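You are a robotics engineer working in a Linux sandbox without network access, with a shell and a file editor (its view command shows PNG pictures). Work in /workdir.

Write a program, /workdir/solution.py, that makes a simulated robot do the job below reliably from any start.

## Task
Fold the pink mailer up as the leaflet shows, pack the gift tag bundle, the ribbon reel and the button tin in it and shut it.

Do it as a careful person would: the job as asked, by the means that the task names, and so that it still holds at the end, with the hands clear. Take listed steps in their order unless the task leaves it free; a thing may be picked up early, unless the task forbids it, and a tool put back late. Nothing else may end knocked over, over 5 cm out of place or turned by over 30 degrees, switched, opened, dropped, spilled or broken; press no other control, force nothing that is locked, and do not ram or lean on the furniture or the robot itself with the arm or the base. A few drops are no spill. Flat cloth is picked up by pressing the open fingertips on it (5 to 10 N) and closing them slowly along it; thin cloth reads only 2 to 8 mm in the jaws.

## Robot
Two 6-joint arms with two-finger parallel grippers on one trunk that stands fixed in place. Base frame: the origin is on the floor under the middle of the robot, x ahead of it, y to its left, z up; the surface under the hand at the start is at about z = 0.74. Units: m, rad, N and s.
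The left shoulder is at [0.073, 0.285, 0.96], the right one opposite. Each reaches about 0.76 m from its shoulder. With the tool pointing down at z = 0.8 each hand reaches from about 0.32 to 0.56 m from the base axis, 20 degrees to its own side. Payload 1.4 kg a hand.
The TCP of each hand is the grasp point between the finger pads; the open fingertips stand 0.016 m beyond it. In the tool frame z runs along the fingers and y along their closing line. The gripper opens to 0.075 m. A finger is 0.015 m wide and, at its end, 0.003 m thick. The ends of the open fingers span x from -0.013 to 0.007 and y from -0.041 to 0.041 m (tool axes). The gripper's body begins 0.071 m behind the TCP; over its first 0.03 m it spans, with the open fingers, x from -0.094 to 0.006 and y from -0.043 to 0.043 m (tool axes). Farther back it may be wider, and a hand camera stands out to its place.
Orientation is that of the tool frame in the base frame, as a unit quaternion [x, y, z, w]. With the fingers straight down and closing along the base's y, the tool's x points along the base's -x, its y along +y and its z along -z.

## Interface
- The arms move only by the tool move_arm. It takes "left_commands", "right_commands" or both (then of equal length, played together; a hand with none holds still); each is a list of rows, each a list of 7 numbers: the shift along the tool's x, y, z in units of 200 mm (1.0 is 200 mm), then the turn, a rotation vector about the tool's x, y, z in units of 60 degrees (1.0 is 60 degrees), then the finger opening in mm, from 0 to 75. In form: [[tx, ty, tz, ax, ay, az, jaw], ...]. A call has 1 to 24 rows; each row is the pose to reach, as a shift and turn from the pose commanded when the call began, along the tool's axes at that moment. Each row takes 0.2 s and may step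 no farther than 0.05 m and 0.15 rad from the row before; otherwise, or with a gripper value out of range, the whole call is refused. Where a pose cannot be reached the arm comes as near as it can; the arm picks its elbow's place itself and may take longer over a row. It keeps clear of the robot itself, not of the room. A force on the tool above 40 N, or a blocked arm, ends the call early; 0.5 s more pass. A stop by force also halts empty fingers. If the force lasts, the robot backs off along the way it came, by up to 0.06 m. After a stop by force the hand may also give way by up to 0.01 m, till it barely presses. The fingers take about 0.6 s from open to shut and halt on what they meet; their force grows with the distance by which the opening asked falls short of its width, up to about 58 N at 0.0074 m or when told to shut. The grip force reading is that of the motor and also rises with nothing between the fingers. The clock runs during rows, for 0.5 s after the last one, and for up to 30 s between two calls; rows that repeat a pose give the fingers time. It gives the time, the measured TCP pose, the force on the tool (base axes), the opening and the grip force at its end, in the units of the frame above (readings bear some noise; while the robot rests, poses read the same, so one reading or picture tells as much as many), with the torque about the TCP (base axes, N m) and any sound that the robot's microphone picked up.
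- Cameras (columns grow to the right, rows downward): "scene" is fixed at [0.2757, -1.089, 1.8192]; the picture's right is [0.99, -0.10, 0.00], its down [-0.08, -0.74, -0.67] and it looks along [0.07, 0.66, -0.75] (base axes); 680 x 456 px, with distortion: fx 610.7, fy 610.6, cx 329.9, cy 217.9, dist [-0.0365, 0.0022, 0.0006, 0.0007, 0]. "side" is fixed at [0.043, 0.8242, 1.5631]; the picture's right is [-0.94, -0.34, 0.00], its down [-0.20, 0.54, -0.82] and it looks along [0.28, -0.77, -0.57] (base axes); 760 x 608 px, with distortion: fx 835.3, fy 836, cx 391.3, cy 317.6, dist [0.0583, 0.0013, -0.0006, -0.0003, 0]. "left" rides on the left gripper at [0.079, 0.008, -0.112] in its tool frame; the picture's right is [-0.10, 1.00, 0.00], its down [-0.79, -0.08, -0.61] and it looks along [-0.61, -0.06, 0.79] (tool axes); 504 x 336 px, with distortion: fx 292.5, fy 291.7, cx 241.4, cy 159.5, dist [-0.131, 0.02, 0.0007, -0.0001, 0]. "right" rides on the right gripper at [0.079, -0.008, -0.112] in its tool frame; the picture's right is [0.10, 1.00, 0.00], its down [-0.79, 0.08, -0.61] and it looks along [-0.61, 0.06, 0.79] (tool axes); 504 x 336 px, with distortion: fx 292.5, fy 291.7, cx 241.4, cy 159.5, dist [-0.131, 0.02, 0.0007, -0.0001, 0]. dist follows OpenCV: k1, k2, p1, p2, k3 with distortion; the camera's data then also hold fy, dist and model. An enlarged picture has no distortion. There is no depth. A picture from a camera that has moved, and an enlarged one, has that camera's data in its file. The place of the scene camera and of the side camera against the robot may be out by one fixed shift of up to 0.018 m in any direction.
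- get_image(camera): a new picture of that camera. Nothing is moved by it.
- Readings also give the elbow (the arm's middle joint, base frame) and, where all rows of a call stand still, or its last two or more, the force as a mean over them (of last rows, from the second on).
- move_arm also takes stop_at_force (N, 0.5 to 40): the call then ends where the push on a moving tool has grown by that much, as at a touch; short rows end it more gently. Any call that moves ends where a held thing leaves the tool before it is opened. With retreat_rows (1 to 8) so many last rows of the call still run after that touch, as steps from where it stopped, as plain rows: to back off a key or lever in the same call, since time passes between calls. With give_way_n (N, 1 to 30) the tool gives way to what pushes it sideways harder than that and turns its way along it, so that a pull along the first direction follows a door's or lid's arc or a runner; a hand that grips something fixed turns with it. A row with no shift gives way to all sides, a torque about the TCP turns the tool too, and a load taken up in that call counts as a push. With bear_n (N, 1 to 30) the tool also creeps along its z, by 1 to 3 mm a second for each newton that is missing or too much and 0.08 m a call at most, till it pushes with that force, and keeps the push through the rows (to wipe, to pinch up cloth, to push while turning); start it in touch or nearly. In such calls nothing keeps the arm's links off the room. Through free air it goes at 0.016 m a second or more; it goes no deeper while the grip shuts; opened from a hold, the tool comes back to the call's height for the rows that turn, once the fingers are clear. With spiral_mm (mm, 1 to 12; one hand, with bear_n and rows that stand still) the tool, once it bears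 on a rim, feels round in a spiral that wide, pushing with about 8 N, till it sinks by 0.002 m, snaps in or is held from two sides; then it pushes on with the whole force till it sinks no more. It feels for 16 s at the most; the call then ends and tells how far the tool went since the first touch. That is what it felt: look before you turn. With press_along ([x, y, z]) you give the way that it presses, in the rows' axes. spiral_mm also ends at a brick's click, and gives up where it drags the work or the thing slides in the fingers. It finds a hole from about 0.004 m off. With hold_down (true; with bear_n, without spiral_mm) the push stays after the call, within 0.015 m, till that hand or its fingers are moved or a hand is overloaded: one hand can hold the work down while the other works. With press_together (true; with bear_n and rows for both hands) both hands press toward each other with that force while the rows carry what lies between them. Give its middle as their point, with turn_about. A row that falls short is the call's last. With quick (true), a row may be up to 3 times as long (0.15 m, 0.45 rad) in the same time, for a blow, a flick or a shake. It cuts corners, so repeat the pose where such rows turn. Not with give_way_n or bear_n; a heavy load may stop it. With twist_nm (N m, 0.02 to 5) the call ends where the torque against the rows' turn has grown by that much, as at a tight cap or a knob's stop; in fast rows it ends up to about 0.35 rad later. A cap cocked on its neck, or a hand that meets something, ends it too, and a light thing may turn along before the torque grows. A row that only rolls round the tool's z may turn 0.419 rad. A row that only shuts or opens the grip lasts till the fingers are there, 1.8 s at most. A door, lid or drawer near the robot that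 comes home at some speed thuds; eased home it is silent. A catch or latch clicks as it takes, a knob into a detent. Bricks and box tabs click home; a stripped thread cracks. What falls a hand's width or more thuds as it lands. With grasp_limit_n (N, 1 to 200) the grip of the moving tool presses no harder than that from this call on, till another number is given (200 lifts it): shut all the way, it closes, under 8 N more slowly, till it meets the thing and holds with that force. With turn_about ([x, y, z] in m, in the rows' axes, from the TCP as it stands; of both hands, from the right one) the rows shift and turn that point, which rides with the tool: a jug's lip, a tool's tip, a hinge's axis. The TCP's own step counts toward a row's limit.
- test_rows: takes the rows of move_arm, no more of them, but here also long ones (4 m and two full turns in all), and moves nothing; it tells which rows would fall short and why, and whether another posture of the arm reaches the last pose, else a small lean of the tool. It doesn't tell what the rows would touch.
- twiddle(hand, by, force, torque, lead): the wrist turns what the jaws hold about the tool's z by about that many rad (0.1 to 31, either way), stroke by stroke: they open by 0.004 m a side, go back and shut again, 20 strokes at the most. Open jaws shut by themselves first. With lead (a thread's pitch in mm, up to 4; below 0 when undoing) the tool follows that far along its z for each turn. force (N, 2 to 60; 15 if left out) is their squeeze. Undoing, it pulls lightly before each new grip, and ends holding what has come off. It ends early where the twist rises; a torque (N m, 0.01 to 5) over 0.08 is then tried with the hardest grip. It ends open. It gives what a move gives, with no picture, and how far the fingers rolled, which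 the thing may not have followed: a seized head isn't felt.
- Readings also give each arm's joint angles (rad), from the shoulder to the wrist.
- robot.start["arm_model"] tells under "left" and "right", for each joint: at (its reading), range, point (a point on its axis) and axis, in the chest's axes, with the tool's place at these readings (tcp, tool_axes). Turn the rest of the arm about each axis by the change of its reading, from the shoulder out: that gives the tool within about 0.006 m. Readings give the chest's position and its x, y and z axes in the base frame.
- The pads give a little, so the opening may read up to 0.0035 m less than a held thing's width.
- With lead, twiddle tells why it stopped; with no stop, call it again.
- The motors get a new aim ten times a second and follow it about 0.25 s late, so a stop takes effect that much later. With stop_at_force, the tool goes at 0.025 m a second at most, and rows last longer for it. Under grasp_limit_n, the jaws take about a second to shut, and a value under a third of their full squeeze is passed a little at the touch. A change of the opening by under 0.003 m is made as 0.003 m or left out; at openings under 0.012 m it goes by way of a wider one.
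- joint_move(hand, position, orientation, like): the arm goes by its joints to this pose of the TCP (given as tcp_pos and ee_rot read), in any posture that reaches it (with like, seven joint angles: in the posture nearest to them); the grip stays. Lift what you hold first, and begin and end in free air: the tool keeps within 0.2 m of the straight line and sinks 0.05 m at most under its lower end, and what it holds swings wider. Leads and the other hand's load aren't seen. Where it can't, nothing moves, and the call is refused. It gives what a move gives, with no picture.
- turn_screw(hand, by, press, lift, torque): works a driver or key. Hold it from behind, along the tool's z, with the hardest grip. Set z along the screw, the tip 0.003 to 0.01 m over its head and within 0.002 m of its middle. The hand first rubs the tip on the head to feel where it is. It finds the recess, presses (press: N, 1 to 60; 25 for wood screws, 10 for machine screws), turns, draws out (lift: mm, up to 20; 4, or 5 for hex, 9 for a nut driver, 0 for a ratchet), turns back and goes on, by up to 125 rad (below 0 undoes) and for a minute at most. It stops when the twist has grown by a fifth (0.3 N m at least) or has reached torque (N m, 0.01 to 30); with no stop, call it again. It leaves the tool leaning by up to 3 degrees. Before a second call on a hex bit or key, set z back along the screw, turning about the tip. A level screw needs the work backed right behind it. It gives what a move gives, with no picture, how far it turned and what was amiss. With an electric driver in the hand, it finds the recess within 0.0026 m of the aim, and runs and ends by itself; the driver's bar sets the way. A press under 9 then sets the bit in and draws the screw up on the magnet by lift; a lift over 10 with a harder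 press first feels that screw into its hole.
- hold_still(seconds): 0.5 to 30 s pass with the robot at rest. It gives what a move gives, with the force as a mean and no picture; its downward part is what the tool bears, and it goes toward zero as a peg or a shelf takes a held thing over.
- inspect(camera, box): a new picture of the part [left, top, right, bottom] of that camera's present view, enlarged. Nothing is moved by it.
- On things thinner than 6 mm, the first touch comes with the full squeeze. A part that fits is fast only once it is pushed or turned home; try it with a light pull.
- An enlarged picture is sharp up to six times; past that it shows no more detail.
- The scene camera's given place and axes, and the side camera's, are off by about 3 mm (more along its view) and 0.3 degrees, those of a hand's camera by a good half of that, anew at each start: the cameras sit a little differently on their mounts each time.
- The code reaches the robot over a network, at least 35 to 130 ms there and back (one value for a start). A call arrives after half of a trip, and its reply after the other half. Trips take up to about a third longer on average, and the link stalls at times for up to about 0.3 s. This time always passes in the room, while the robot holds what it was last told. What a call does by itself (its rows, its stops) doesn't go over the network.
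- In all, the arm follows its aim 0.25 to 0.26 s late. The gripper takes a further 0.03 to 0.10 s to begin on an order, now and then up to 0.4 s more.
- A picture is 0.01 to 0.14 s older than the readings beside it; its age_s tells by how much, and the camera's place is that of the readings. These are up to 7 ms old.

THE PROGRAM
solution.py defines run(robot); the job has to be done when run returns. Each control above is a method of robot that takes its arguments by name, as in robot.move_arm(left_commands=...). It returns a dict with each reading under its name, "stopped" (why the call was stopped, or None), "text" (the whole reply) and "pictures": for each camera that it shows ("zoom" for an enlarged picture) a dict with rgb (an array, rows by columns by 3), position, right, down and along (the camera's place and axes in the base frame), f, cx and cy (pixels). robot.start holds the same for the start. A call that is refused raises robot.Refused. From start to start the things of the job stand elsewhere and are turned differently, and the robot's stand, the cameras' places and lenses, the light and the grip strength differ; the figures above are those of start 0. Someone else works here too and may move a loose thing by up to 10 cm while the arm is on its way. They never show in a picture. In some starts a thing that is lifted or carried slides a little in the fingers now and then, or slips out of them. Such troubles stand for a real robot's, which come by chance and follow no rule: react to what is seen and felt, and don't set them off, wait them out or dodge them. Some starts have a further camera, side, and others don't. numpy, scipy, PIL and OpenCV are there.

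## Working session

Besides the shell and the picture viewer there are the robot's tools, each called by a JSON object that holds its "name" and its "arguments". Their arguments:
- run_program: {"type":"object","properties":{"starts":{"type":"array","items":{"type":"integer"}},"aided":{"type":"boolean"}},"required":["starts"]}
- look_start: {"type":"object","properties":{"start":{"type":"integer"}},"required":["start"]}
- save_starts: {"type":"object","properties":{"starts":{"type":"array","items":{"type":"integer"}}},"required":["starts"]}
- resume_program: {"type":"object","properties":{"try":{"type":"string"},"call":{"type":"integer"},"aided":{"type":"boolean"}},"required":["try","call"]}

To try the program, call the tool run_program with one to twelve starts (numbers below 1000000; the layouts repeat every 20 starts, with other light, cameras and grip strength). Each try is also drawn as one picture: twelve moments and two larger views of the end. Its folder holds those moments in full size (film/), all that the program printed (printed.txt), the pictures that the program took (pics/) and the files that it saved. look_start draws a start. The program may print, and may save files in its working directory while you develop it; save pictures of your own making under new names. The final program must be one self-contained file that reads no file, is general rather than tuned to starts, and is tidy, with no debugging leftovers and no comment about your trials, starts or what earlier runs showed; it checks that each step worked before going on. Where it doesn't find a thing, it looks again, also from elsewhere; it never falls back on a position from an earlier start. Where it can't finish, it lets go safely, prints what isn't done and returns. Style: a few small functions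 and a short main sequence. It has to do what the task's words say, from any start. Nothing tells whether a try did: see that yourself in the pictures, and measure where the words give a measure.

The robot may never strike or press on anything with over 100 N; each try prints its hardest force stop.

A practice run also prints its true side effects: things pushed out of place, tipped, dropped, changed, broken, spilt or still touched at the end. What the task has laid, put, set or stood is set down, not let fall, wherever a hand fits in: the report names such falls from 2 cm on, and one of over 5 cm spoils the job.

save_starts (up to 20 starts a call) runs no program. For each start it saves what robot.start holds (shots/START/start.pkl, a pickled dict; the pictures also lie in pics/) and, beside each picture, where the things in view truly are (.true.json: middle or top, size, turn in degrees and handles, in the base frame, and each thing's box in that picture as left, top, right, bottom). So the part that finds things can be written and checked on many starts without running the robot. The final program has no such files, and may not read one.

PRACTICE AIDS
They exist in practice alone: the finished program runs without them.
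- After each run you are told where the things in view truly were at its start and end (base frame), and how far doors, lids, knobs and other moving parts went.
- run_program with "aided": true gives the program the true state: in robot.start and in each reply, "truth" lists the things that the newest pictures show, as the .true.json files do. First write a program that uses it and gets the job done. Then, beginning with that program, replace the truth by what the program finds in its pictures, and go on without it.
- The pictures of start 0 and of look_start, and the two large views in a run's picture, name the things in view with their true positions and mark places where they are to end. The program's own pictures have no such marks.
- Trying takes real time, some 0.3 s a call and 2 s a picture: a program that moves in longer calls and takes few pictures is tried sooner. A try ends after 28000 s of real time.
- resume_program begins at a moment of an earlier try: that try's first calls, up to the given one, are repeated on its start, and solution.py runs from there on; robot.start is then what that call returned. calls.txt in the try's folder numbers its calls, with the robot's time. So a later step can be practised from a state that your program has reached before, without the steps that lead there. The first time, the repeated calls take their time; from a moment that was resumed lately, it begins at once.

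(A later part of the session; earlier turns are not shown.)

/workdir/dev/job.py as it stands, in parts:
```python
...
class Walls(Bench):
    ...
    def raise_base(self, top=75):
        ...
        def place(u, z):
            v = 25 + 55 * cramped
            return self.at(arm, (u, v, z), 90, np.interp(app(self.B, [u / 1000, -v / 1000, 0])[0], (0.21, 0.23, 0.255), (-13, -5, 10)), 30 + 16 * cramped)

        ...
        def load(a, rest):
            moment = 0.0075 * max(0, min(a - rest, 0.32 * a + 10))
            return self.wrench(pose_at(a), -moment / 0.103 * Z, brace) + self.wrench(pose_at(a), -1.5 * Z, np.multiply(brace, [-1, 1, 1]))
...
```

```bash
cd /workdir/runs; for d in 102_start* 099_start* 095_start*; do echo "$d $(grep -E "thing sight tag" $d/log.txt | tail -1 | awk '{gsub(/[()]/,""); printf "%s dx %.0f dy %.0f yaw %s (%s %s)", $5, $6-$9, $7-$10, $8, $9, $10}') $(grep covered $d/log.txt | grep -v 'covered 0' | head -1 | awk '{print $4,$5}')"; done; cat /workdir/dev/items.py
```

```text
102_start405 0.88 dx 3 dy 0 yaw -168.0 (477.0 335.0) tag(-1 -1
102_start406 0.85 dx -4 dy 9 yaw 171.0 (384.0 325.0) tag(2 1
102_start409 0.87 dx -4 dy 0 yaw -108.0 (485.0 338.0) tag(6 1
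102_start412 0.88 dx -12 dy 5 yaw -15.0 (438.0 303.0) tag(1 -2
102_start413 0.87 dx 5 dy -1 yaw 42.0 (503.0 263.0) tag(5 -1
102_start414 0.90 dx -6 dy 11 yaw -51.0 (478.0 329.0) tag(9 1
102_start415 0.87 dx -8 dy 9 yaw 99.0 (433.0 305.0) tag(10 -3
102_start416 0.89 dx 1 dy 9 yaw -66.0 (473.0 332.0) tag(12 -3
102_start417 0.83 dx 13 dy 2 yaw -177.0 (502.0 330.0) tag(-12 1
102_start418 0.91 dx 4 dy 5 yaw 141.0 (354.0 294.0) 
102_start419 0.81 dx 6 dy 5 yaw 162.0 (472.0 327.0) tag(1 -1
102_start438 0.89 dx 0 dy 8 yaw 138.0 (368.0 328.0) tag(7 -2
099_start211 0.85 dx 5 dy -2 yaw -171.0 (475.0 340.0) tag(-14 -0
099_start212 0.85 dx -6 dy 3 yaw -12.0 (373.0 300.0) tag(-12 -3
099_start213 0.86 dx 5 dy 1 yaw 60.0 (508.0 306.0) tag(0 1
099_start214 0.90 dx -4 dy 11 yaw -51.0 (476.0 328.0) tag(1 2
099_start215 0.88 dx -7 dy 10 yaw 99.0 (433.0 305.0) tag(5 -3
099_start216 0.87 dx 3 dy 12 yaw -66.0 (471.0 334.0) tag(10 -1
099_start217 0.89 dx 1 dy -2 yaw 72.0 (475.0 335.0) tag(2 -1
099_start218 0.88 dx 4 dy 9 yaw 141.0 (364.0 324.0) tag(-1 -1
099_start219 0.84 dx 6 dy 5 yaw 162.0 (472.0 327.0) tag(-4 -2
099_start228 0.87 dx -5 dy 4 yaw 0.0 (607.0 375.0) tag(-2 -1
099_start229 0.89 dx -5 dy 6 yaw -78.0 (481.0 254.0) tag(1 -2
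099_start230 0.87 dx -5 dy 1 yaw -105.0 (488.0 327.0) tag(2 1
095_start192 0.90 dx -16 dy 10 yaw -48.0 (490.0 327.0) tag(7 -2
095_start198 0.90 dx 8 dy 9 yaw 138.0 (354.0 294.0) tag(1 1
095_start200 0.90 dx 4 dy 0 yaw -96.0 (369.0 329.0) tag(3 -0
095_start201 0.88 dx -14 dy 6 yaw -165.0 (406.0 328.0) tag(-2 -1
095_start202 0.89 dx -8 dy -3 yaw 81.0 (389.0 331.0) tag(-3 0
095_start203 0.90 dx 2 dy 3 yaw 138.0 (480.0 332.0) tag(0 -2
095_start204 0.87 dx 8 dy 1 yaw 180.0 (467.0 340.0) tag(0 -4
095_start205 0.87 dx 3 dy 2 yaw -168.0 (476.0 334.0) tag(-6 2
095_start206 0.93 dx 1 dy 6 yaw 171.0 (388.0 77.0) 
095_start207 0.89 dx 2 dy 3 yaw 165.0 (520.0 273.0) tag(-1 2
095_start209 0.92 dx -6 dy -2 yaw 0.0 (456.0 31.0) 
095_start210 0.87 dx -4 dy -2 yaw -105.0 (469.0 329.0) tag(-12 66


def disc(r):
    return [r * np.array([np.cos(a), np.sin(a)]) for a in np.arange(32) * np.pi / 16]


# Per thing: its width in the jaws, and its parts from the foot up: outline (mm), colour, and from which depth to which (0 is the top, 8 the foot).
TALL = 0.016
GREY = (140, 142, 145)
TAGS = 'gift tag bundle'
LABEL, BAND = mirrored([(-33, 11), (-24, 18.5), (33, 18.5)]), mirrored([(-8, 18.5), (21, 18.5)])
THINGS = {
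    TAGS: (37, [(LABEL, (65, 85, 60), 8, 1), (BAND, (100, 72, 40), 8, 1), (LABEL, (135, 172, 135), 0, 0), (BAND, (210, 168, 105), 0, 0)]),
    'ribbon reel': (50, [(disc(25), (130, 125, 115), 8, 8), (disc(22.5), (100, 35, 40), 7, 1), (disc(25), (215, 212, 200), 1, 0), (disc(21), (228, 198, 198), 0, 0)]),
    'button tin': (48, [(disc(24), (40, 70, 110), 8, 1), (disc(24), (70, 118, 178), 0, 0), (disc(17), (205, 200, 185), 0, 0)])}


def contrasts(rgb):
    r, g, b = np.moveaxis(np.log(rgb.astype(np.float32) + 25), -1, 0)
    return np.dstack([(r + g + b) / 3, 2 * (r - g), r + g - 2 * b])


def likeness(name, turn, ray, cell):
    """How a thing looks, laid out on the plane of its top, from a camera that sees its foot at the end of this ray; and where to compare."""
    n = int(0.055 / cell)
    image, mask = np.full((6 * n + 3, 6 * n + 3, 3), GREY, np.uint8), np.zeros((6 * n + 3, 6 * n + 3), np.float32)
    for outline, colour, depth in [(o, c, d) for d in range(8, -1, -1) for o, c, low, high in THINGS[name][1] if low >= d >= high]:
        p = np.array(outline) / 1000 @ rot(Z, turn)[:2, :2].T
        p = p + (p + ray[:2]) * depth / 8 * TALL / ray[2]
        p = np.int32((p * 3 / cell + 3 * n + 1)[:, ::-1] * 16)
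        cv2.fillPoly(image, [p], colour, shift=4)
        cv2.fillPoly(mask, [p], 1, shift=4)
        cv2.polylines(mask, [p], True, 1, int(0.05 / cell), shift=4)
    image, mask = (cv2.resize(i, None, fx=1 / 3, fy=1 / 3, interpolation=cv2.INTER_AREA) for i in (image, mask))
    return contrasts(cv2.GaussianBlur(image, (0, 0), 0.6)), mask / mask.sum()


def agreement(view, look, weight):
    """The weighted correlation of a look with each part of a view."""
    def sums(image, kernel):
        return cv2.matchTemplate(np.ascontiguousarray(image), kernel, cv2.TM_CCORR)
    look = look - np.tensordot(weight, look, 2)
    spread = sums((view ** 2).sum(2), weight) - sum(sums(view[..., k], weight) ** 2 for k in range(3))
    return sums(view, look * weight[..., None]) / np.sqrt((spread + 0.002) * ((look ** 2).sum(2) * weight).sum())


def match_thing(cam, name, centre, span, cell, turns, count=1):
    """The spots round centre that look most like a thing: agreement, x, y and turn."""
    xs, ys = (c + np.arange(-s - 0.055, s + 0.055, cell) for c, s in zip(centre, span))
    view = table_map(cam, cam['rgb'], xs, ys, TABLE + TALL)
    view = np.where(np.isnan(view[..., :1]), np.array(GREY) * 0.7, view)
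    view = contrasts(cv2.morphologyEx(view, cv2.MORPH_CLOSE, np.ones((3, 3))) if cell < 0.002 else view)
    turns, n = turns if name == TAGS else [0], int(0.055 / cell)
    scores = np.array([agreement(view, *likeness(name, turn, centre - cam['position'], cell)) for turn in turns])
    spots = []
    for _ in range(count):
        k, i, j = np.unravel_index(scores.argmax(), scores.shape)
        spots.append((scores[k, i, j], xs[i + n], ys[j + n], turns[k]))
        scores[:, max(0, i - n // 2):i + n // 2, max(0, j - n // 2):j + n // 2] = -1
    return spots


def find_thing(cams, name, centre, span, least=0.56):
    """A thing's place as the best of the pictures shows it, or None."""
    found = []
    for cam in cams:
        for _, x, y, turn in match_thing(cam, name, np.array(centre), span, 0.003, range(0, 360, 15), 1 + 4 * (span[1] > 0.1)):
            found += match_thing(cam, name, np.array([x, y, TABLE]), (0.01, 0.01), 0.001, range(turn - 12, turn + 13, 3))
    value, x, y, turn = max(found)
    return pose([x, y, TABLE], rot(Z, turn)) if value > least else None


def covered(cam, B):
    """How many square mm of the tray's floor are covered by things, which are all less red than the card."""
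    P = np.stack(np.meshgrid(np.arange(-44, 47, 2), np.arange(-78, 79, 2), 18), -1)[:, :, 0] / 1000
    r, g, _ = sample(cam['rgb'].astype(np.float32), project(cam, app(B, P))).T
    tint = 1 - g / (r + 1)
    return 4 * (tint < 0.65 * np.nanpercentile(tint, 75)).sum()


def lid_angle(cams, B, angles):
    """The widest opening at which all pictures show card where the lid would be."""
    P = np.array([(u, v, 0) for u in (170, 180, 190, 200) for v in range(-78, 79, 6)]) / 1000
    card = []
    for lid in range(91):
        Q = app(B @ frames({**angles, 'lid': lid})['lid'], P)
        card.append(np.all([sample(cam['hint'], project(cam, Q)[None]) > 0.5 for cam in cams], 0).mean())
    return np.argmax(np.array(card) > 0.85 * max(card))


def find_leaflet(cams):
    """The x of the leaflet's foot: the nearest long, straight rise from the table's grey to white."""
    xs, ys = np.arange(0.45, 0.95, 0.002), np.arange(-0.45, 0.35, 0.005)
    found = []
    for cam in cams:
        white = table_map(cam, cam['rgb'].min(2), xs, ys, TABLE)
        rise = white[8:] / (white[:-8] + 1)
        long = np.flatnonzero(((rise > 1.15) & (white[:-8] > 70)).mean(1) > 0.25)
        found += [xs[long[0] + 7]] if len(long) else []
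    if not found:
        raise Failed('the leaflet is not in sight')
    return np.median([x for x in found if x < min(found) + 0.02])
```

```bash
cd /workdir/runs; python3 - <<'E'
import pickle,cv2,numpy as np
d=pickle.load(open('102_start417/thing0329.pkl','rb'))
im=cv2.imdecode(d['cams'][0]['jpg'],1)
cv2.imwrite('/tmp/a.png',cv2.resize(im[:,:,::-1],None,fx=2,fy=2))
print(d['t'],d['a'])
E
```

```text
{'name': 'gift tag bundle', 'centre': [0.502, 0.33, 0.748], 'size': [0.067, 0.037, 0.016], 'yaw': 3.0, 'tilt': 0, 'foot_top_z': [0.74, 0.756]} (array([0.498, 0.329, 0.74 ]), (0.03, 0.03))
```

View /tmp/a.png

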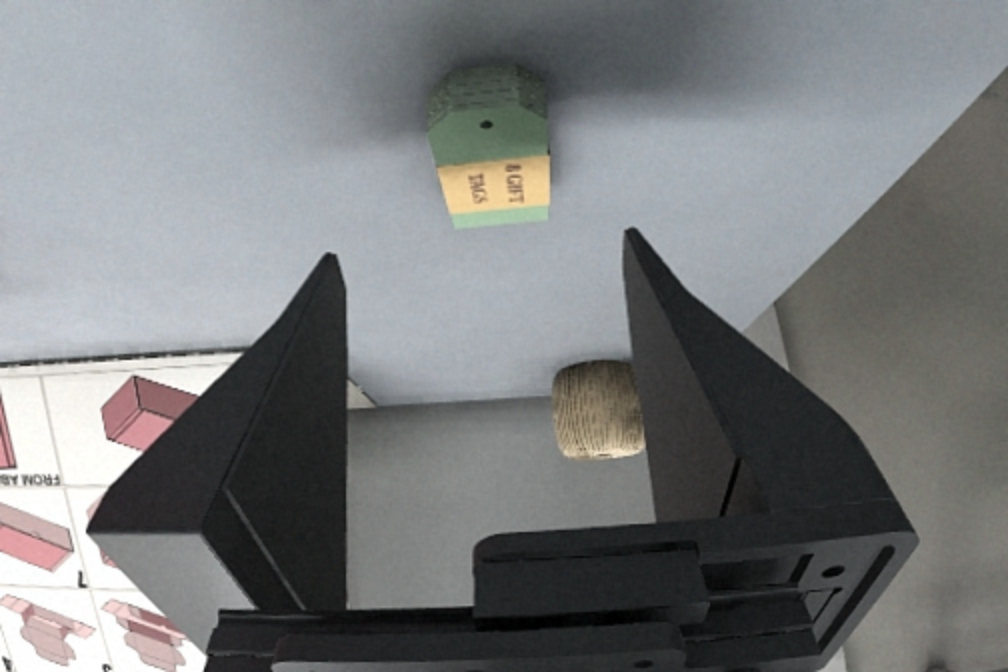

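```bash
cd /workdir/runs; python3 - <<'E'
import glob,re
import numpy as np
from collections import Counter
C=Counter()
for f in sorted(glob.glob('0[89]*_start*/log.txt')+glob.glob('10*_start*/log.txt')):
    for l in open(f):
        m=re.search(r'thing (\w+) tag ([\d.]+) \(([-\d.]+) ([-\d.]+) ([-\d.]+)\) \(([-\d.]+) ([-\d.]+) ([-\d.]+)\)',l)
        if m:
            k=m[1];v=list(map(float,m.groups()[1:]))
            d=(v[3]-v[6]+180)%360-180
            flip=abs(d)>90
            C[k,flip]+=1
            if flip: print(f,l.strip())
print(C)
E
```

```text
088_start157/log.txt 366 thing sight tag 0.86 (502.0 333.0 -174.0) (493.0 330.0 4) z8
094_start168/log.txt 335 thing sight tag 0.82 (643.0 277.0 174.0) (633.0 280.0 -7) z8
099_start216/log.txt 367 thing find tag 0.86 (480.0 323.0 114.0) (471.0 334.0 -64) z8
102_start409/log.txt 385 thing find tag 0.84 (471.0 330.0 75.0) (485.0 338.0 -108) z8
102_start417/log.txt 329 thing sight tag 0.83 (515.0 332.0 -177.0) (502.0 330.0 3) z8
Counter({('find', False): 329, ('sight', False): 159, ('sight', True): 3, ('find', True): 2})
```

```bash
cd /workdir/runs; ls 102_start418/film; grep -E "raise_base" 102_start438/log.txt | cut -c1-140; grep -E "raise_base" 102_start405/log.txt | cut -c1-140; sed -n 219,228p 102_start418/calls.txt | cut -c1-200; sed -n 1,200p /workdir/dev/core.py
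```

```text
00_0s.png
01_18s.png
02_34s.png
03_52s.png
04_76s.png
05_94s.png
06_126s.png
07_150s.png
08_194s.png
09_243s.png
10_306s.png
11_344s.png
 161 CK ck1_161 raise_base t=214
 188 ~raise_base:1067 L (82 7 28) e(-8 11 -7) F(1 0 3) w0.0
 189 ~raise_base:1068 L (90 -5 6) e(0 -0 1) F(-0 -0 4) w0.0
 190 ~raise_base:1069 L (89 -1 2) e(-1 3 -3) F(-2 2 13) w0.0
 191 ~raise_base:1070 R (-124 -84 24) e(-4 -4 -1) F(0 0 2) w0.0
 192 ~raise_base:1071 R (-113 -84 6) e(4 -4 -1) F(1 -2 4) w0.0
 193 ~raise_base:1072 R (-118 -80 6) e(-1 0 -1) F(4 -3 -3) w0.0
 194 ~raise_base:1072 R (-117 -79 7) e(0 1 0) F(-0 0 -4) w0.0
 195 ~raise_base:1073 R (-102 -81 7) e(-2 -1 1) F(-0 -4 -2) w0.0
 197 ~raise_base:1075 R (50 -83 151) e(21 -3 8) F(-8 1 -1) w0.0
 198 ~raise_base:1076 R (-74 -72 150) e(1 -2 0) F(1 -2 -4) w0.0
 199 ~raise_base:1077 L (93 -9 122) e(3 -4 2) F(0 0 -3) w0.0
 203 look raise_base/look (296.4 -4.2 29.0) err(-1.3 -1.9 -0.7) base=0/0 front=14/? back=-0/0
 203 CK ck1_203 raise_base t=264
 204 ~raise_base:1067 L (87 2 30) e(-3 7 -5) F(1 -0 3) w0.0
 205 ~raise_base:1068 L (90 -5 5) e(0 -0 0) F(-0 1 3) w0.0
 206 ~raise_base:1069 L (90 -1 2) e(-0 4 -3) F(-2 2 13) w0.0
 207 ~raise_base:1070 R (-124 -81 26) e(-4 -1 1) F(1 -1 2) w0.0
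 208 ~raise_base:1071 R (-115 -81 6) e(2 -1 -1) F(0 -0 3) w0.0
 209 ~raise_base:1072 R (-119 -79 7) e(-2 1 0) F(3 -4 -5) w0.0
 210 ~raise_base:1072 R (-116 -80 7) e(1 -0 -0) F(2 -1 -1) w0.0
 211 ~raise_base:1073 R (-101 -83 5) e(-1 -3 -1) F(0 -4 -3) w0.0
 213 ~raise_base:1075 R (42 -79 150) e(13 1 8) F(-9 2 -1) w0.0
 214 ~raise_base:1076 R (-70 -68 151) e(5 2 1) F(-0 -1 -4) w0.0
 215 ~raise_base:1077 L (93 -7 122) e(3 -2 2) F(0 1 -4) w0.0
 219 look raise_base/look (299.0 -4.3 30.0) err(-1.2 -0.7 -0.6) base=37/37 front=16/? back=36/?
 154 CK ck1_154 raise_base t=194
 155 ~raise_base:1067 L (91 38 31) e(1 7 -4) F(0 -0 3) w0.0
 156 ~raise_base:1068 L (92 26 9) e(2 -5 4) F(1 -1 4) w0.0
 157 ~raise_base:1069 L (90 36 1) e(0 5 -4) F(1 -2 17) w0.0
 158 ~raise_base:1070 R (-128 -26 24) e(-8 -1 -1) F(1 -1 4) w0.0
 159 ~raise_base:1071 R (-115 -28 9) e(2 -3 2) F(-2 0 3) w0.0
 160 ~raise_base:1072 R (-119 -25 6) e(-2 -0 -1) F(-4 0 2) w0.0
 161 ~raise_base:1072 R (-118 -25 6) e(-1 -0 -1) F(1 -2 -4) w0.0
 162 ~raise_base:1073 R (-101 -26 7) e(-1 -1 1) F(-8 0 2) w0.0
 164 ~raise_base:1075 R (43 -29 146) e(14 -4 3) F(-9 2 -2) w0.0
 165 ~raise_base:1076 R (-71 -72 151) e(4 -2 1) F(-5 4 -2) w0.0
 166 ~raise_base:1077 L (92 26 122) e(2 -4 2) F(1 0 -4) w0.0
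 170 look raise_base/look (349.1 -6.7 43.9) err(-2.5 0.1 0.3) base=39/39 front=11/12 back=39/?
219 248.9 s move_arm
220 250.5 s move_arm
221 251.7 s move_arm
222 253.7 s move_arm
223 254.9 s move_arm
224 255.8 s move_arm
225 257.4 s move_arm
226 262.9 s move_arm
227 265.7 s move_arm
228 268.9 s move_arm
import re
from contextlib import suppress
import numpy as np
import cv2
from scipy.optimize import least_squares

X, Y, Z = np.eye(3)
SIDES = ('left', 'right')
DOWN = np.diag([-1., 1, -1])


def unit(v):
    v = np.asarray(v, float)
    return v / np.linalg.norm(v)


def expm(v):
    return cv2.Rodrigues(np.asarray(v, float))[0]


def logm(R):
    return cv2.Rodrigues(np.ascontiguousarray(R[:3, :3]))[0].ravel()


def rot(axis, deg):
    return expm(unit(axis) * np.radians(deg))


def pose(p=(0, 0, 0), R=np.eye(3)):
    T = np.eye(4)
    T[:3, :3], T[:3, 3] = R, p
    return T


def inv(T):
    return pose(-T[:3, :3].T @ T[:3, 3], T[:3, :3].T)


def app(T, p):
    return np.asarray(p, float) @ T[:3, :3].T + T[:3, 3]


def about(point, R):
    return pose(point - R @ point, R)


def nudge(x, centre=np.zeros(3)):
    return pose(x[:3]) @ about(centre, expm(x[3:6]))


def blend(A, B, s):
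    return pose(A[:3, 3] + s * (B[:3, 3] - A[:3, 3]), A[:3, :3] @ expm(s * logm(inv(A) @ B)))


def gap(A, B):
    return np.linalg.norm(B[:3, 3] - A[:3, 3]), np.linalg.norm(logm(inv(A) @ B))


def heading(T):
    return np.degrees(logm(T)[2])


def spread(poses, step, turn):
    """Places along a list of poses, counted in poses, that lie at most a step and a turn apart."""
    counts = [max(1, int(np.ceil(max(np.divide(gap(A, B), (step, turn))) - 1e-6))) for A, B in zip(poses, poses[1:])]
    return np.concatenate([i + np.arange(1, n + 1) / n for i, n in enumerate(counts)])


def between(poses, s):
    i = min(int(s), len(poses) - 2)
    return blend(poses[i], poses[i + 1], s - i)


def divide(A, targets, step, turn):
    return [between([A] + targets, s) for s in spread([A] + targets, step, turn)]


def quat_matrix(q):
    q = unit(q)
    return expm(unit(q[:3]) * 2 * np.arccos(np.clip(q[3], -1, 1)))


class Failed(Exception):
    pass


class Halted(Failed):
    pass


JOINTS = [0, 1, 3, 4, 5, 6]
STIFF = np.array([80., 80, 80, 10, 10, 10])
FLEX = np.array([0, 0.04, 0.06, 0.12, 0.12, 0])
BORNE = np.triu(np.ones((4, 4)))[[0, 0, 1, 2, 3, 3]] * [14.4, 9.6, 4.6, 9.3]
TIP = pose([0, 0, 0.016])
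MARGIN = np.array([0.08, 0.08, 0.08, 0.15, 0.1, 0.1])


class Arm:
    load = np.zeros(6)

    def __init__(self, start, side):
        m = start['arm_model'][side]
        chest = np.array(start['chest position'])
        self.side, self.tag, self.sign = side, side[0].upper(), 1 if side == 'left' else -1
        self.rest = np.radians([-10 * self.sign, 50, 90, 40, 90, 0])
        self.zero = np.array(m['at'])[JOINTS]
        self.range = np.array(m['range'])[JOINTS]
        self.points = np.array(m['point'])[JOINTS] + chest
        self.axes = np.array([unit(m['axis'][j]) for j in JOINTS])
        self.home = pose(np.array(m['tcp']) + chest, expm(logm(np.array(m['tool_axes']).T)))
        self.offset, self.seat = np.zeros(6), np.zeros(3)
        self.mount = np.eye(4)
        self.trim = np.zeros((2, 6))
        self.jaw = 1000 * start[side + '_finger_gap']
        self.update(start)
        self.cmd, self.qc = self.read.copy(), self.q.copy()
        self.goal = self.tip()

    def update(self, reply):
        s = self.side
        self.posture = dict(position=reply[s + '_tcp_pos'], orientation=reply[s + '_ee_rot'], like=reply[s + '_joint angles'])
        self.read = pose(reply[s + '_tcp_pos'], quat_matrix(reply[s + '_ee_rot']))
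        self.q = np.array(reply[s + '_joint angles'])[JOINTS]
        self.q = (self.q + self.ik(self.read, self.q, limits=False)[0]) / 2
        self.force = np.array(reply[s + '_contact_force'])
        self.width = 1000 * reply[s + '_finger_gap']

    def row(self, T, jaw):
        D = inv(self.cmd) @ T
        return [float(x) for x in (*D[:3, 3] / 0.2, *logm(D) / np.radians(60), np.clip(jaw, 0, 75))]

    def chain(self, q):
        T, P, A = np.eye(4), [], []
        for p, a, d in zip(self.points, self.axes, q - self.zero):
            P.append(app(T, p))
            A.append(T[:3, :3] @ a)
            T = T @ about(p, expm(a * d))
        return T @ self.home, np.array(P), np.array(A)

    def fk(self, q):
        return self.chain(q)[0]

    def ik(self, T, q, limits=True, tool=np.eye(4), offset=0):
        """Joint angles for a pose; at a joint's end the place is kept and the turn gives."""
        w = np.array([1, 1, 1, .03, .03, .03])
        lo, hi = self.range[:, 0] + MARGIN, self.range[:, 1] - MARGIN
        for _ in range(50):
            C, P, A = self.chain(q + offset)
            C = C @ tool
            e = np.r_[T[:3, 3] - C[:3, 3], logm(T[:3, :3] @ C[:3, :3].T)] * w
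            J = np.vstack([np.cross(A, C[:3, 3] - P).T, A.T]) * w[:, None]
            d = np.linalg.solve(J.T @ J + 5e-6 * np.eye(6), J.T @ e)
            if limits:
                J[:, ((q <= lo) & (d < 0)) | ((q >= hi) & (d > 0))] = 0
                d = np.linalg.solve(J.T @ J + 5e-6 * np.eye(6), J.T @ e)
            if np.abs(d).max() < 2e-4:
                break
            q = q + d * min(1, 0.3 / np.abs(d).max())
            if limits:
                q = np.clip(q, lo, hi)
        return q, (np.linalg.norm(e[:3]), np.linalg.norm(e[3:]) / w[3])

    def weight(self, q):
        """The moment of the arm's own weight on each joint."""
        T, P, A = self.chain(q)
        places = np.array([(P[1] + P[2]) / 2, (P[2] + P[3]) / 2, (P[3] + P[4]) / 2, app(T, [-.044, 0, -.11])])
        d = places - P[:, None]
        return ((A[:, 1:2] * d[..., 0] - A[:, :1] * d[..., 1]) * BORNE).sum(1)

    def bend(self, q):
        return self.offset + FLEX * self.weight(q) / STIFF

    def true(self, q):
        return pose(self.seat) @ self.fk(q + self.bend(q))

    def tip(self, q=None):
        return self.true(self.q if q is None else q) @ TIP

    def solve(self, T, q=None):
        q = self.q if q is None else q
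        for _ in range(2):
            q, error = self.ik(pose(-self.seat) @ T, q, tool=TIP, offset=self.bend(q))
        return q, error

    def lag(self, q):
        """How far each joint trails its command, going down and going up; friction grows with the weight borne."""
        width = np.array([0.38, 0.43, 0.4, 1.45, 1.2, 1.05]) + 0.125 * np.abs(self.weight(q)) * [0, 1, 1, 0, 0, 0]
        return np.radians(np.array([-width, width]) + [0, -0.12, -0.14, 0, 0, 0]) + self.trim

    def plan(self, path, push):
        """Joint commands that carry the fingertip along path despite the joints' friction."""
        out, q, at = [], self.q, self.q.copy()
        for T, F in zip(path, push):
            q, e = self.solve(T, q)
            if e[0] > 0.004 or e[1] > 0.6:
                raise Halted('the %s hand cannot reach %s' % (self.side, T[:3, 3].round(3)))
            s = np.clip((q - at) / np.radians(0.35), -1, 1)
            _, P, A = self.chain(q)
            load = (np.cross(A, T[:3, 3] - self.seat - P) @ F[:3] + A @ F[3:]) / STIFF * 1.12
```

```bash
cd /workdir/dev; sed -n 1,45p box.py; cat dry.py; cat dryall.sh
```

```text
def mirrored(half):
    return half + [(u, -v) for u, v in half[::-1]]


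CARD = 0.003
PANELS = {
    'base': (None, (51.3, 0), (-1, 0), mirrored([(-51.3, 93.2), (51.3, 93.2)])),
    'front': ('base', (-51.3, 0), (-1, 0), mirrored([(-94.2, 0), (-95.6, 5.3), (-99.4, 9.1), (-104.7, 10.5), (-104.7, 91), (-51.3, 91)])[:-1]),
    'back': ('base', (51.3, 0), (1, 0), mirrored([(51.3, 91), (104.7, 91)])),
    'lid': ('back', (104.7, 0), (1, 0), mirrored([(104.7, 83), (205, 83)])),
    'flap': ('lid', (204, 0), (1, 0), mirrored([(204, 78), (230, 78), (241, 75), (249, 67), (252, 56)]))}
for tag, s in (('L', 1), ('R', -1)):
    ear = [(102.2, 90), (100.5, 112.7), (86, 138), (57.3, 138), (54.3, 134.3), (54.3, 90)]
    for name, parent, hinge, outline in (
            ('front ear', 'front', 90, [(-u, v) for u, v in ear]),
            ('back ear', 'back', 90, ear),
            ('outer', 'base', 93.2, [(-53.2, 93.2), (-53.2, 146.3), (53.2, 146.3), (53.2, 93.2)]),
            ('top', 'outer' + tag, 146.3, [(-49, 146.3), (-49, 153.3), (49, 153.3), (49, 146.3)]),
            ('inner', 'top' + tag, 153.3, [(-49, 153.3), (-46, 204.7), (46, 204.7), (49, 153.3)]),
            ('wing', 'lid', 82, [(108.7, 82), (111, 94.3), (119, 105), (133.8, 116.5), (150, 125.8), (183.5, 125.8), (198, 82)])):
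        PANELS[name + tag] = (parent, (0, s * hinge), (0, s), [(u, s * v) for u, v in outline])


def frames(angles):
    """Where each panel lies in the mailer's frame for these hinge angles (degrees); the base's own is its tilt off the table."""
    F = {}
    for name, (parent, hinge, out, _) in PANELS.items():
        F[name] = F.get(parent, np.eye(4)) @ about(np.r_[hinge, 1.5] / 1000, rot(np.cross([*out, 0], Z), angles.get(name, 0)))
    return F
# offline dry run: python3 dry.py foot [first step] ; reports the least clearances per routine
exec(open('/workdir/dev/off.py').read())
import traceback,collections
FOOT=float(sys.argv[1]);EDGE=FOOT-.405
REP=collections.OrderedDict();SWEPT=[];ROWS=[0]
Arm.lag=lambda s,q:np.zeros((2,6))
FLEX=FLEX*0
_plan=Arm.plan
def plan(s,path,push):
    s.real=_plan(s,path,0*push);return _plan(s,path,push)
Arm.plan=plan
def who():
    n=[f.name for f in traceback.extract_stack() if f.filename in('job.py','main.py','cal.py') and f.name not in('<lambda>','until','fold','stroke','carry','loosen')]
    return '/'.join(n[-2:]) if n[-1] in('stand_by','pinch','release','slide','bend','step_aside','roll','hover') else n[-1]
def play(self,commands,jaws={},carry=False,**o):
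    w=who();rep=REP.setdefault(w,{});n=len(next(iter(commands.values())));ROWS[0]+=n+2.5
    for i in range(n):
        for a,q in commands.items():
            a.qc=q[i];r=a.real[min(i,len(a.real)-1)] if a.real else a.q;step=np.degrees(np.abs(r-a.q).max());rep['jump']=min(rep.get('jump',(99,))[0],30-step),a.tag
            a.q=r;a.jaw=jaws[a][i] if a in jaws else a.jaw;a.width=max(a.jaw,9 if w=='lock_tab' else 3 if w not in('pick','put_in') else job.thing-1.5);a.read=a.cmd=a.fk(a.q)
        if i%2 and i<n-1: continue
        SS={a:spheres(a,a.q,a.jaw) for a in self.arms}
        def note(k,v,txt):
            if v<rep.get(k,(1e9,))[0]: rep[k]=(v,txt+(' '+str((app(inv(job.B),a.tip()[:3,3])*1000).round()) if k in('slab','leaf','box') or w=='put_in' else ''))
        CC={a:spheres(a,a.qc,a.jaw)[0] for a in self.arms};d,p,r=min(clearance(SS[L][0],SS[R][0]),clearance(CC[L],CC[R]));note('arms',d*1000-22,SS[L][1][p]+'/'+SS[R][1][r])
        for a in commands:
            S,lab=SS[a];lab=np.array(lab);m=np.degrees(np.minimum(a.qc-a.range[:,0],a.range[:,1]-a.qc));note('joint',m.min(),a.tag+'J%d'%(m.argmin()+1))
            note('askew',10-np.degrees(gap(a.tip(),a.goal)[1]) if i==n-1 else 99,a.tag)
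            h=np.where(lab!='finger',(S[:,2]-S[:,3]-.74)*1000,999);note('table',h.min()-10,a.tag+lab[h.argmin()])
            h=np.minimum(chest(S,lab),chest(CC[a],lab));note('slab',h.min(),a.tag+lab[h.argmin()])
            h=((FOOT-S[:,0])*.883+(S[:,2]-.74)*.47-S[:,3])*1000;note('leaf',h.min(),a.tag+lab[h.argmin()])
            SWEPT.append(S[S[:,2]-S[:,3]<.74+.030])
            if o.get('_free') or w.endswith(('stand_by','step_aside','put_in','pick')):
                for pn,d in panel_dist(S,job.B,job.angles).items():
                    if (not w.endswith('stand_by') or i>0) and not(pn=='base' and w=='put_in'): note('box'+lab[d.argmin()]*(w=='put_in'),d.min(),a.tag+lab[d.argmin()]+':'+pn)
        if job.angles['front']>0 and w!='fold_front':
            P=np.concatenate([app(job.B@T,RIMS[k][0]) for k,T in frames(job.angles).items()]);note('boxleaf',(((FOOT-P[:,0])*.883+(P[:,2]-.74)*.47)*1000).min(),'')
            P=P[P[:,2]<.76];SWEPT.append(np.c_[P[::3],np.zeros(len(P[::3]))]);note('edge',(job.B[0,3]-EDGE)*1000-30,'')
    for a in commands: a.real=[]
    return True
Rig.play=play
_move=Rig.move
def move(self,paths,*a,**k):
    if k.get('free'): k['_free']=True
    return _move(self,paths,*a,**k)
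Rig.move=move
Rig.settle=lambda *a,**k:None
Rig.clicks=property(lambda s:time.time(),lambda s,v:None)
Eyes.measure=lambda s,B,angles,before,loose:(B,{**angles,'lid':91} if angles['lid']==75 else dict(angles))
Eyes.sight=lambda s,a:None
Eyes.calibrate=lambda s:np.zeros(0)
Eyes.around=lambda *a:[]
Eyes.align=lambda s,B,n:n
find_mailer=lambda *a:pose([float(sys.argv[2]) if len(sys.argv)>2 else EDGE+.1,float(sys.argv[3]) if len(sys.argv)>3 else -.05,TABLE],rot(Z,float(sys.argv[4]) if len(sys.argv)>4 else 15))
find_leaflet=lambda c:FOOT
job=Job(FakeRobot);L,R=job.rig.arms;job.B=find_mailer()
WORLD={n:pose([x,y,TABLE],rot(Z,t)) for n,(x,y,t) in zip(THINGS,eval(sys.argv[5]) if len(sys.argv)>5 else ((EDGE+.2,.35,40),(EDGE+.1,-.36,0),(EDGE+.27,-.33,0)))};IN=set()
find_thing=lambda c,n,*a,**k:None if len(a)>2 and a[2]>.65 else WORLD[n]
Eyes.hand=lambda *a:None
lid_angle=lambda *a:90
covered=lambda c,B:job.filled+2000
_stow,_shove=Job.stow,Job.shove
_sd=Job.set_down
def set_down(s,a,way,G):
    print('set_down',s.name,G[:2,3]);_sd(s,a,way,G);WORLD[s.name]=pose([*G[:2,3],TABLE])
Job.set_down=set_down
_pick=Job.pick
def pick(s,a,n,*h): s.thing=THINGS[n][0];s.name=n;return _pick(s,a,n,*h)
Job.pick=pick
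def stow(s,n,v):
    s.thing=THINGS[n][0];T=WORLD[n];_stow(s,n,v)
    if WORLD[n] is T: IN.add(n)
def shove(s,a,n,T,t): print('shove',n,T[:2,3],t);_shove(s,a,n,T,t);WORLD[n]=pose([*t,TABLE],T[:3,:3])
Job.stow,Job.shove=stow,shove
SW={}
try:
    for name,f in job.steps():
        SWEPT.clear();f();SW[name]=np.concatenate(SWEPT)
except Failed as e: print('FAILED',e,[f.name for f in traceback.extract_tb(e.__traceback__)])
for w,rep in REP.items():
    s=' '.join('%s=%.0f(%s)'%(k,*v) for k,v in rep.items() if v[0]<dict(joint=9,askew=5,jump=10).get(k,15))
    if s: print('%-26s'%w,s)
print('rows',ROWS[0],'->',ROWS[0]*.2,'s')
pickle.dump(SW,open('/tmp/swept_%s.pkl'%sys.argv[1],'wb'))
cd /workdir/dev
(for f in 0.56 0.605; do echo == $f; python3 dry.py $f; done) > /tmp/a.txt 2>&1 & (for f in 0.705 0.77; do echo == $f; python3 dry.py $f; done) > /tmp/b.txt 2>&1; wait; cat /tmp/a.txt /tmp/b.txt
```

View /workdir/runs/102_start418/film/11_344s.png

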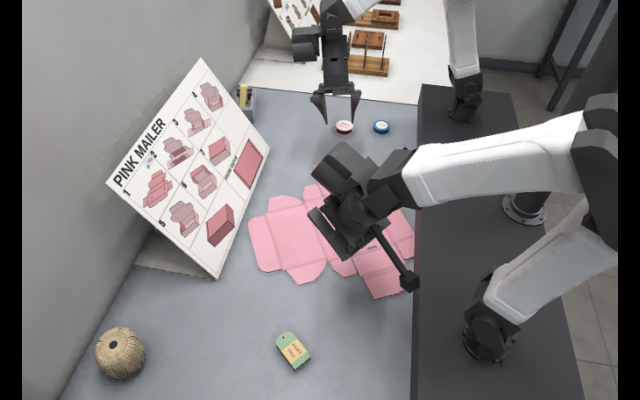

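```bash
cd /workdir/dev; cp job.py /tmp/job0.py; for p in "55 16" "45 16" "40 20" "35 22"; do set -- $p; sed -e "s/v = 25 + 55 \* cramped/v = 25 + $1 * cramped/; s/30 + 16 \* cramped/30 + $2 * cramped/" /tmp/job0.py > job.py; echo "== $p"; python3 dry.py 0.555 | grep -E "raise_base|FAILED"; done; cp /tmp/job0.py job.py
```

```text
== 55 16
raise_base                 table=14(Rcam) boxleaf=-1()
raise_base/stand_by        boxleaf=-1()
== 45 16
raise_base                 table=14(Rcam) boxleaf=-1()
raise_base/stand_by        boxleaf=-1()
== 40 20
raise_base                 arms=13(rail/finger) table=2(Rcam) boxleaf=-1()
raise_base/stand_by        boxleaf=-1()
== 35 22
raise_base                 arms=10(rail/finger) table=-4(Rcam) boxleaf=-1()
raise_base/stand_by        boxleaf=-1()
```

```bash
cd /workdir/dev; for p in "35 16" "40 12" "35 10"; do set -- $p; sed -e "s/v = 25 + 55 \* cramped/v = 25 + $1 * cramped/; s/30 + 16 \* cramped/30 + $2 * cramped/" /tmp/job0.py > job.py; echo "== $p"; python3 dry.py 0.555 | grep -E "raise_base|FAILED"; done; cp /tmp/job0.py job.py; sed -n 200,340p core.py
```

```text
== 35 16
raise_base                 arms=9(rail/finger) table=13(Rcam) boxleaf=-1()
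raise_base/stand_by        boxleaf=-1()
== 40 12
raise_base                 arms=12(rail/finger) boxleaf=-1()
raise_base/stand_by        boxleaf=-1()
== 35 10
raise_base                 arms=9(rail/finger) boxleaf=-1()
raise_base/stand_by        boxleaf=-1()
            load = (np.cross(A, T[:3, 3] - self.seat - P) @ F[:3] + A @ F[3:]) / STIFF * 1.12
            lag = self.lag(q)
            at = np.where(np.abs(s) == 1, q, at)
            out.append(q + lag.mean(0) + s * (lag[1] - lag[0]) / 2 + load)
        self.want, self.way, self.load = q, s, F
        return out


class Rig:
    def __init__(self, robot):
        self.robot = robot
        self.arms = [Arm(robot.start, s) for s in SIDES]
        self.clicks = 0

    def note(self, reply):
        for a in self.arms:
            a.update(reply)
        self.clicks += 'click' in str(reply.get('heard'))

    def anchor(self, arm):
        """Makes the pose where a hand stands its commanded pose, which is unknown after a row fell short."""
        arm.cmd, arm.qc = arm.read.copy(), arm.q.copy()
        with suppress(self.robot.Refused):
            self.note(self.robot.joint_move(hand=arm.side, **arm.posture))

    def play(self, commands, jaws={}, carry=False, **options):
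        """Sends joint commands {arm: [q, ...]} of equal length as rows. False: what was carried has slipped."""
        arms, commands = list(commands), {a: np.clip(q, *(a.range + [0.025, -0.025]).T) for a, q in commands.items()}
        todo = [{a: (a.fk(q[i]), jaws[a][i] if a in jaws else a.jaw) for a, q in commands.items()} for i in range(len(commands[arms[0]]))]
        while todo:
            rows, last = [], {a: a.cmd for a in arms}
            for i, aim in enumerate(todo):
                k = max(int(max(np.divide(gap(last[a], aim[a][0]), (0.049, 0.147)))) + 1 for a in arms)
                if len(rows) + k > 24:
                    break
                rows += [(i, {a: (blend(last[a], aim[a][0], (j + 1) / k), aim[a][1]) for a in arms}) for j in range(k)]
                last = {a: aim[a][0] for a in arms}
            reply = self.robot.move_arm(**{a.side + '_commands': [a.row(*r[a]) for _, r in rows] for a in arms}, **options)
            self.note(reply)
            stop = reply['stopped'] or next((k for k in reply if 'out of reach' in k), None)
            done = min(int(re.search(r'row (\d+)', stop + ' row 99')[1]), len(rows)) if stop else len(rows)
            for a in arms:
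                a.cmd, a.jaw = rows[done - 1][1][a]
                a.qc = commands[a][-1]
            todo = todo[rows[done - 1][0] + 1:]
            if stop:
                for a in self.arms:
                    if reply['stopped']:
                        a.cmd, a.qc = a.read.copy(), a.q.copy()
                    elif a in arms:
                        self.anchor(a)
                if carry or 'left the tool' not in stop:
                    for a in arms:
                        a.goal, a.load = a.tip(), np.zeros(6)
                    if 'left the tool' in stop:
                        return False
                    raise Halted('a move was cut short')
                if not todo:
                    return self.play({a: q[-1:] for a, q in commands.items()}, **options)
        for a in arms:
            a.qc = commands[a][-1]
        return True

    def move(self, paths, step=0.035, turn=0.12, jaw={}, push={}, free=False, wait=0, **options):
        """Carries each arm's fingertip through its poses; jaw is an opening or one per pose, push a force on the work."""
        paths = {a: [a.goal] + (p if isinstance(p, list) else [p]) for a, p in paths.items()}
        places = {a: spread(p, step, turn) for a, p in paths.items()}
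        n = max(map(len, places.values()))
        before, commands, jaws = {a: a.q for a in paths}, {}, {}
        for a, p in paths.items():
            s = np.interp(np.linspace(0, 1, n + 1)[1:], np.linspace(0, 1, len(places[a]) + 1), np.r_[0, places[a]])
            dense = [between(p, x) for x in s]
            loads = [a.load] + (push[a] if isinstance(push.get(a), list) else [push.get(a, np.zeros(6))] * (len(p) - 1))
            loads = np.array([np.r_[F, np.zeros(6 - len(F))] for F in loads])
            commands[a] = a.plan(dense, np.array([np.interp(s, range(len(p)), F) for F in loads.T]).T)
            j = jaw.get(a, a.jaw)
            jaws[a] = list(np.interp(s, range(len(p)), [a.jaw, *j])) if np.ndim(j) else [j] * n
            commands[a] += commands[a][-1:] * wait
            jaws[a] += jaws[a][-1:] * wait
        for a, p in paths.items():
            a.goal = p[-1]
        ok = self.play(commands, jaws, **options)
        if ok and free:
            for a in paths:
                for j in np.flatnonzero((np.abs(a.way) == 1) & ((a.q - before[a]) * a.way > np.radians(0.3))):
                    k = int(a.way[j] > 0)
                    a.trim[k, j] += 0.15 * np.clip(a.qc[j] - a.q[j] - a.lag(a.q)[k, j], -0.01, 0.01)
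        return ok

    def jaws(self, arm, opening, rows=2, **options):
        """Opens or shuts a hand where it stands."""
        self.play({arm: [arm.qc] * rows}, {arm: [opening] * rows}, **options)

    def settle(self, arms, tol=0.0015, tries=3):
        for _ in range(tries):
            off = [a for a in arms if gap(a.tip(), a.goal)[0] > tol]
            if not off:
                return
            commands = {}
            for a in off:
                T, P, A = a.chain(a.q + a.offset)
                p = a.tip()[:3, 3]
                J = np.cross(A, p - a.seat - P).T
                held, lag = a.qc - a.q, a.lag(a.q)
                e = a.solve(a.goal)[0] - a.q
                w = np.where(np.abs(e) > np.radians(0.2), 1, 0.05) * np.array([1, .6, .6, 1.5, 2, 0])
                e = w * np.linalg.solve(J @ (J * w).T + 1e-4 * np.eye(3), a.goal[:3, 3] - p).dot(J)
                e *= min(1, 0.025 / np.abs(e).max())
                s = np.sign(e) * (np.abs(e) > np.radians(0.08))
                lead = np.where(s > 0, np.maximum(lag[1], held), np.minimum(lag[0], held))
                aim = np.where(s != 0, a.q + 0.75 * e + lead, a.q + 0.7 * held)
                commands[a] = [aim - 0.25 * s * np.abs(lead - held), aim]
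            self.play(commands)


def project(cam, P):
    V = (np.asarray(P, float) - cam['position']) @ np.array([cam['right'], cam['down'], cam['along']]).T
    x, y = V[..., 0] / V[..., 2], V[..., 1] / V[..., 2]
    if 'dist' in cam:
        k1, k2, p1, p2, k3 = cam['dist']
        r = x * x + y * y
        g = 1 + k1 * r + k2 * r * r + k3 * r ** 3
        x, y = x * g + 2 * p1 * x * y + p2 * (r + 2 * x * x), y * g + p1 * (r + 2 * y * y) + 2 * p2 * x * y
    return np.stack([cam['f'] * x + cam['cx'], cam.get('fy', cam['f']) * y + cam['cy']], -1)
```

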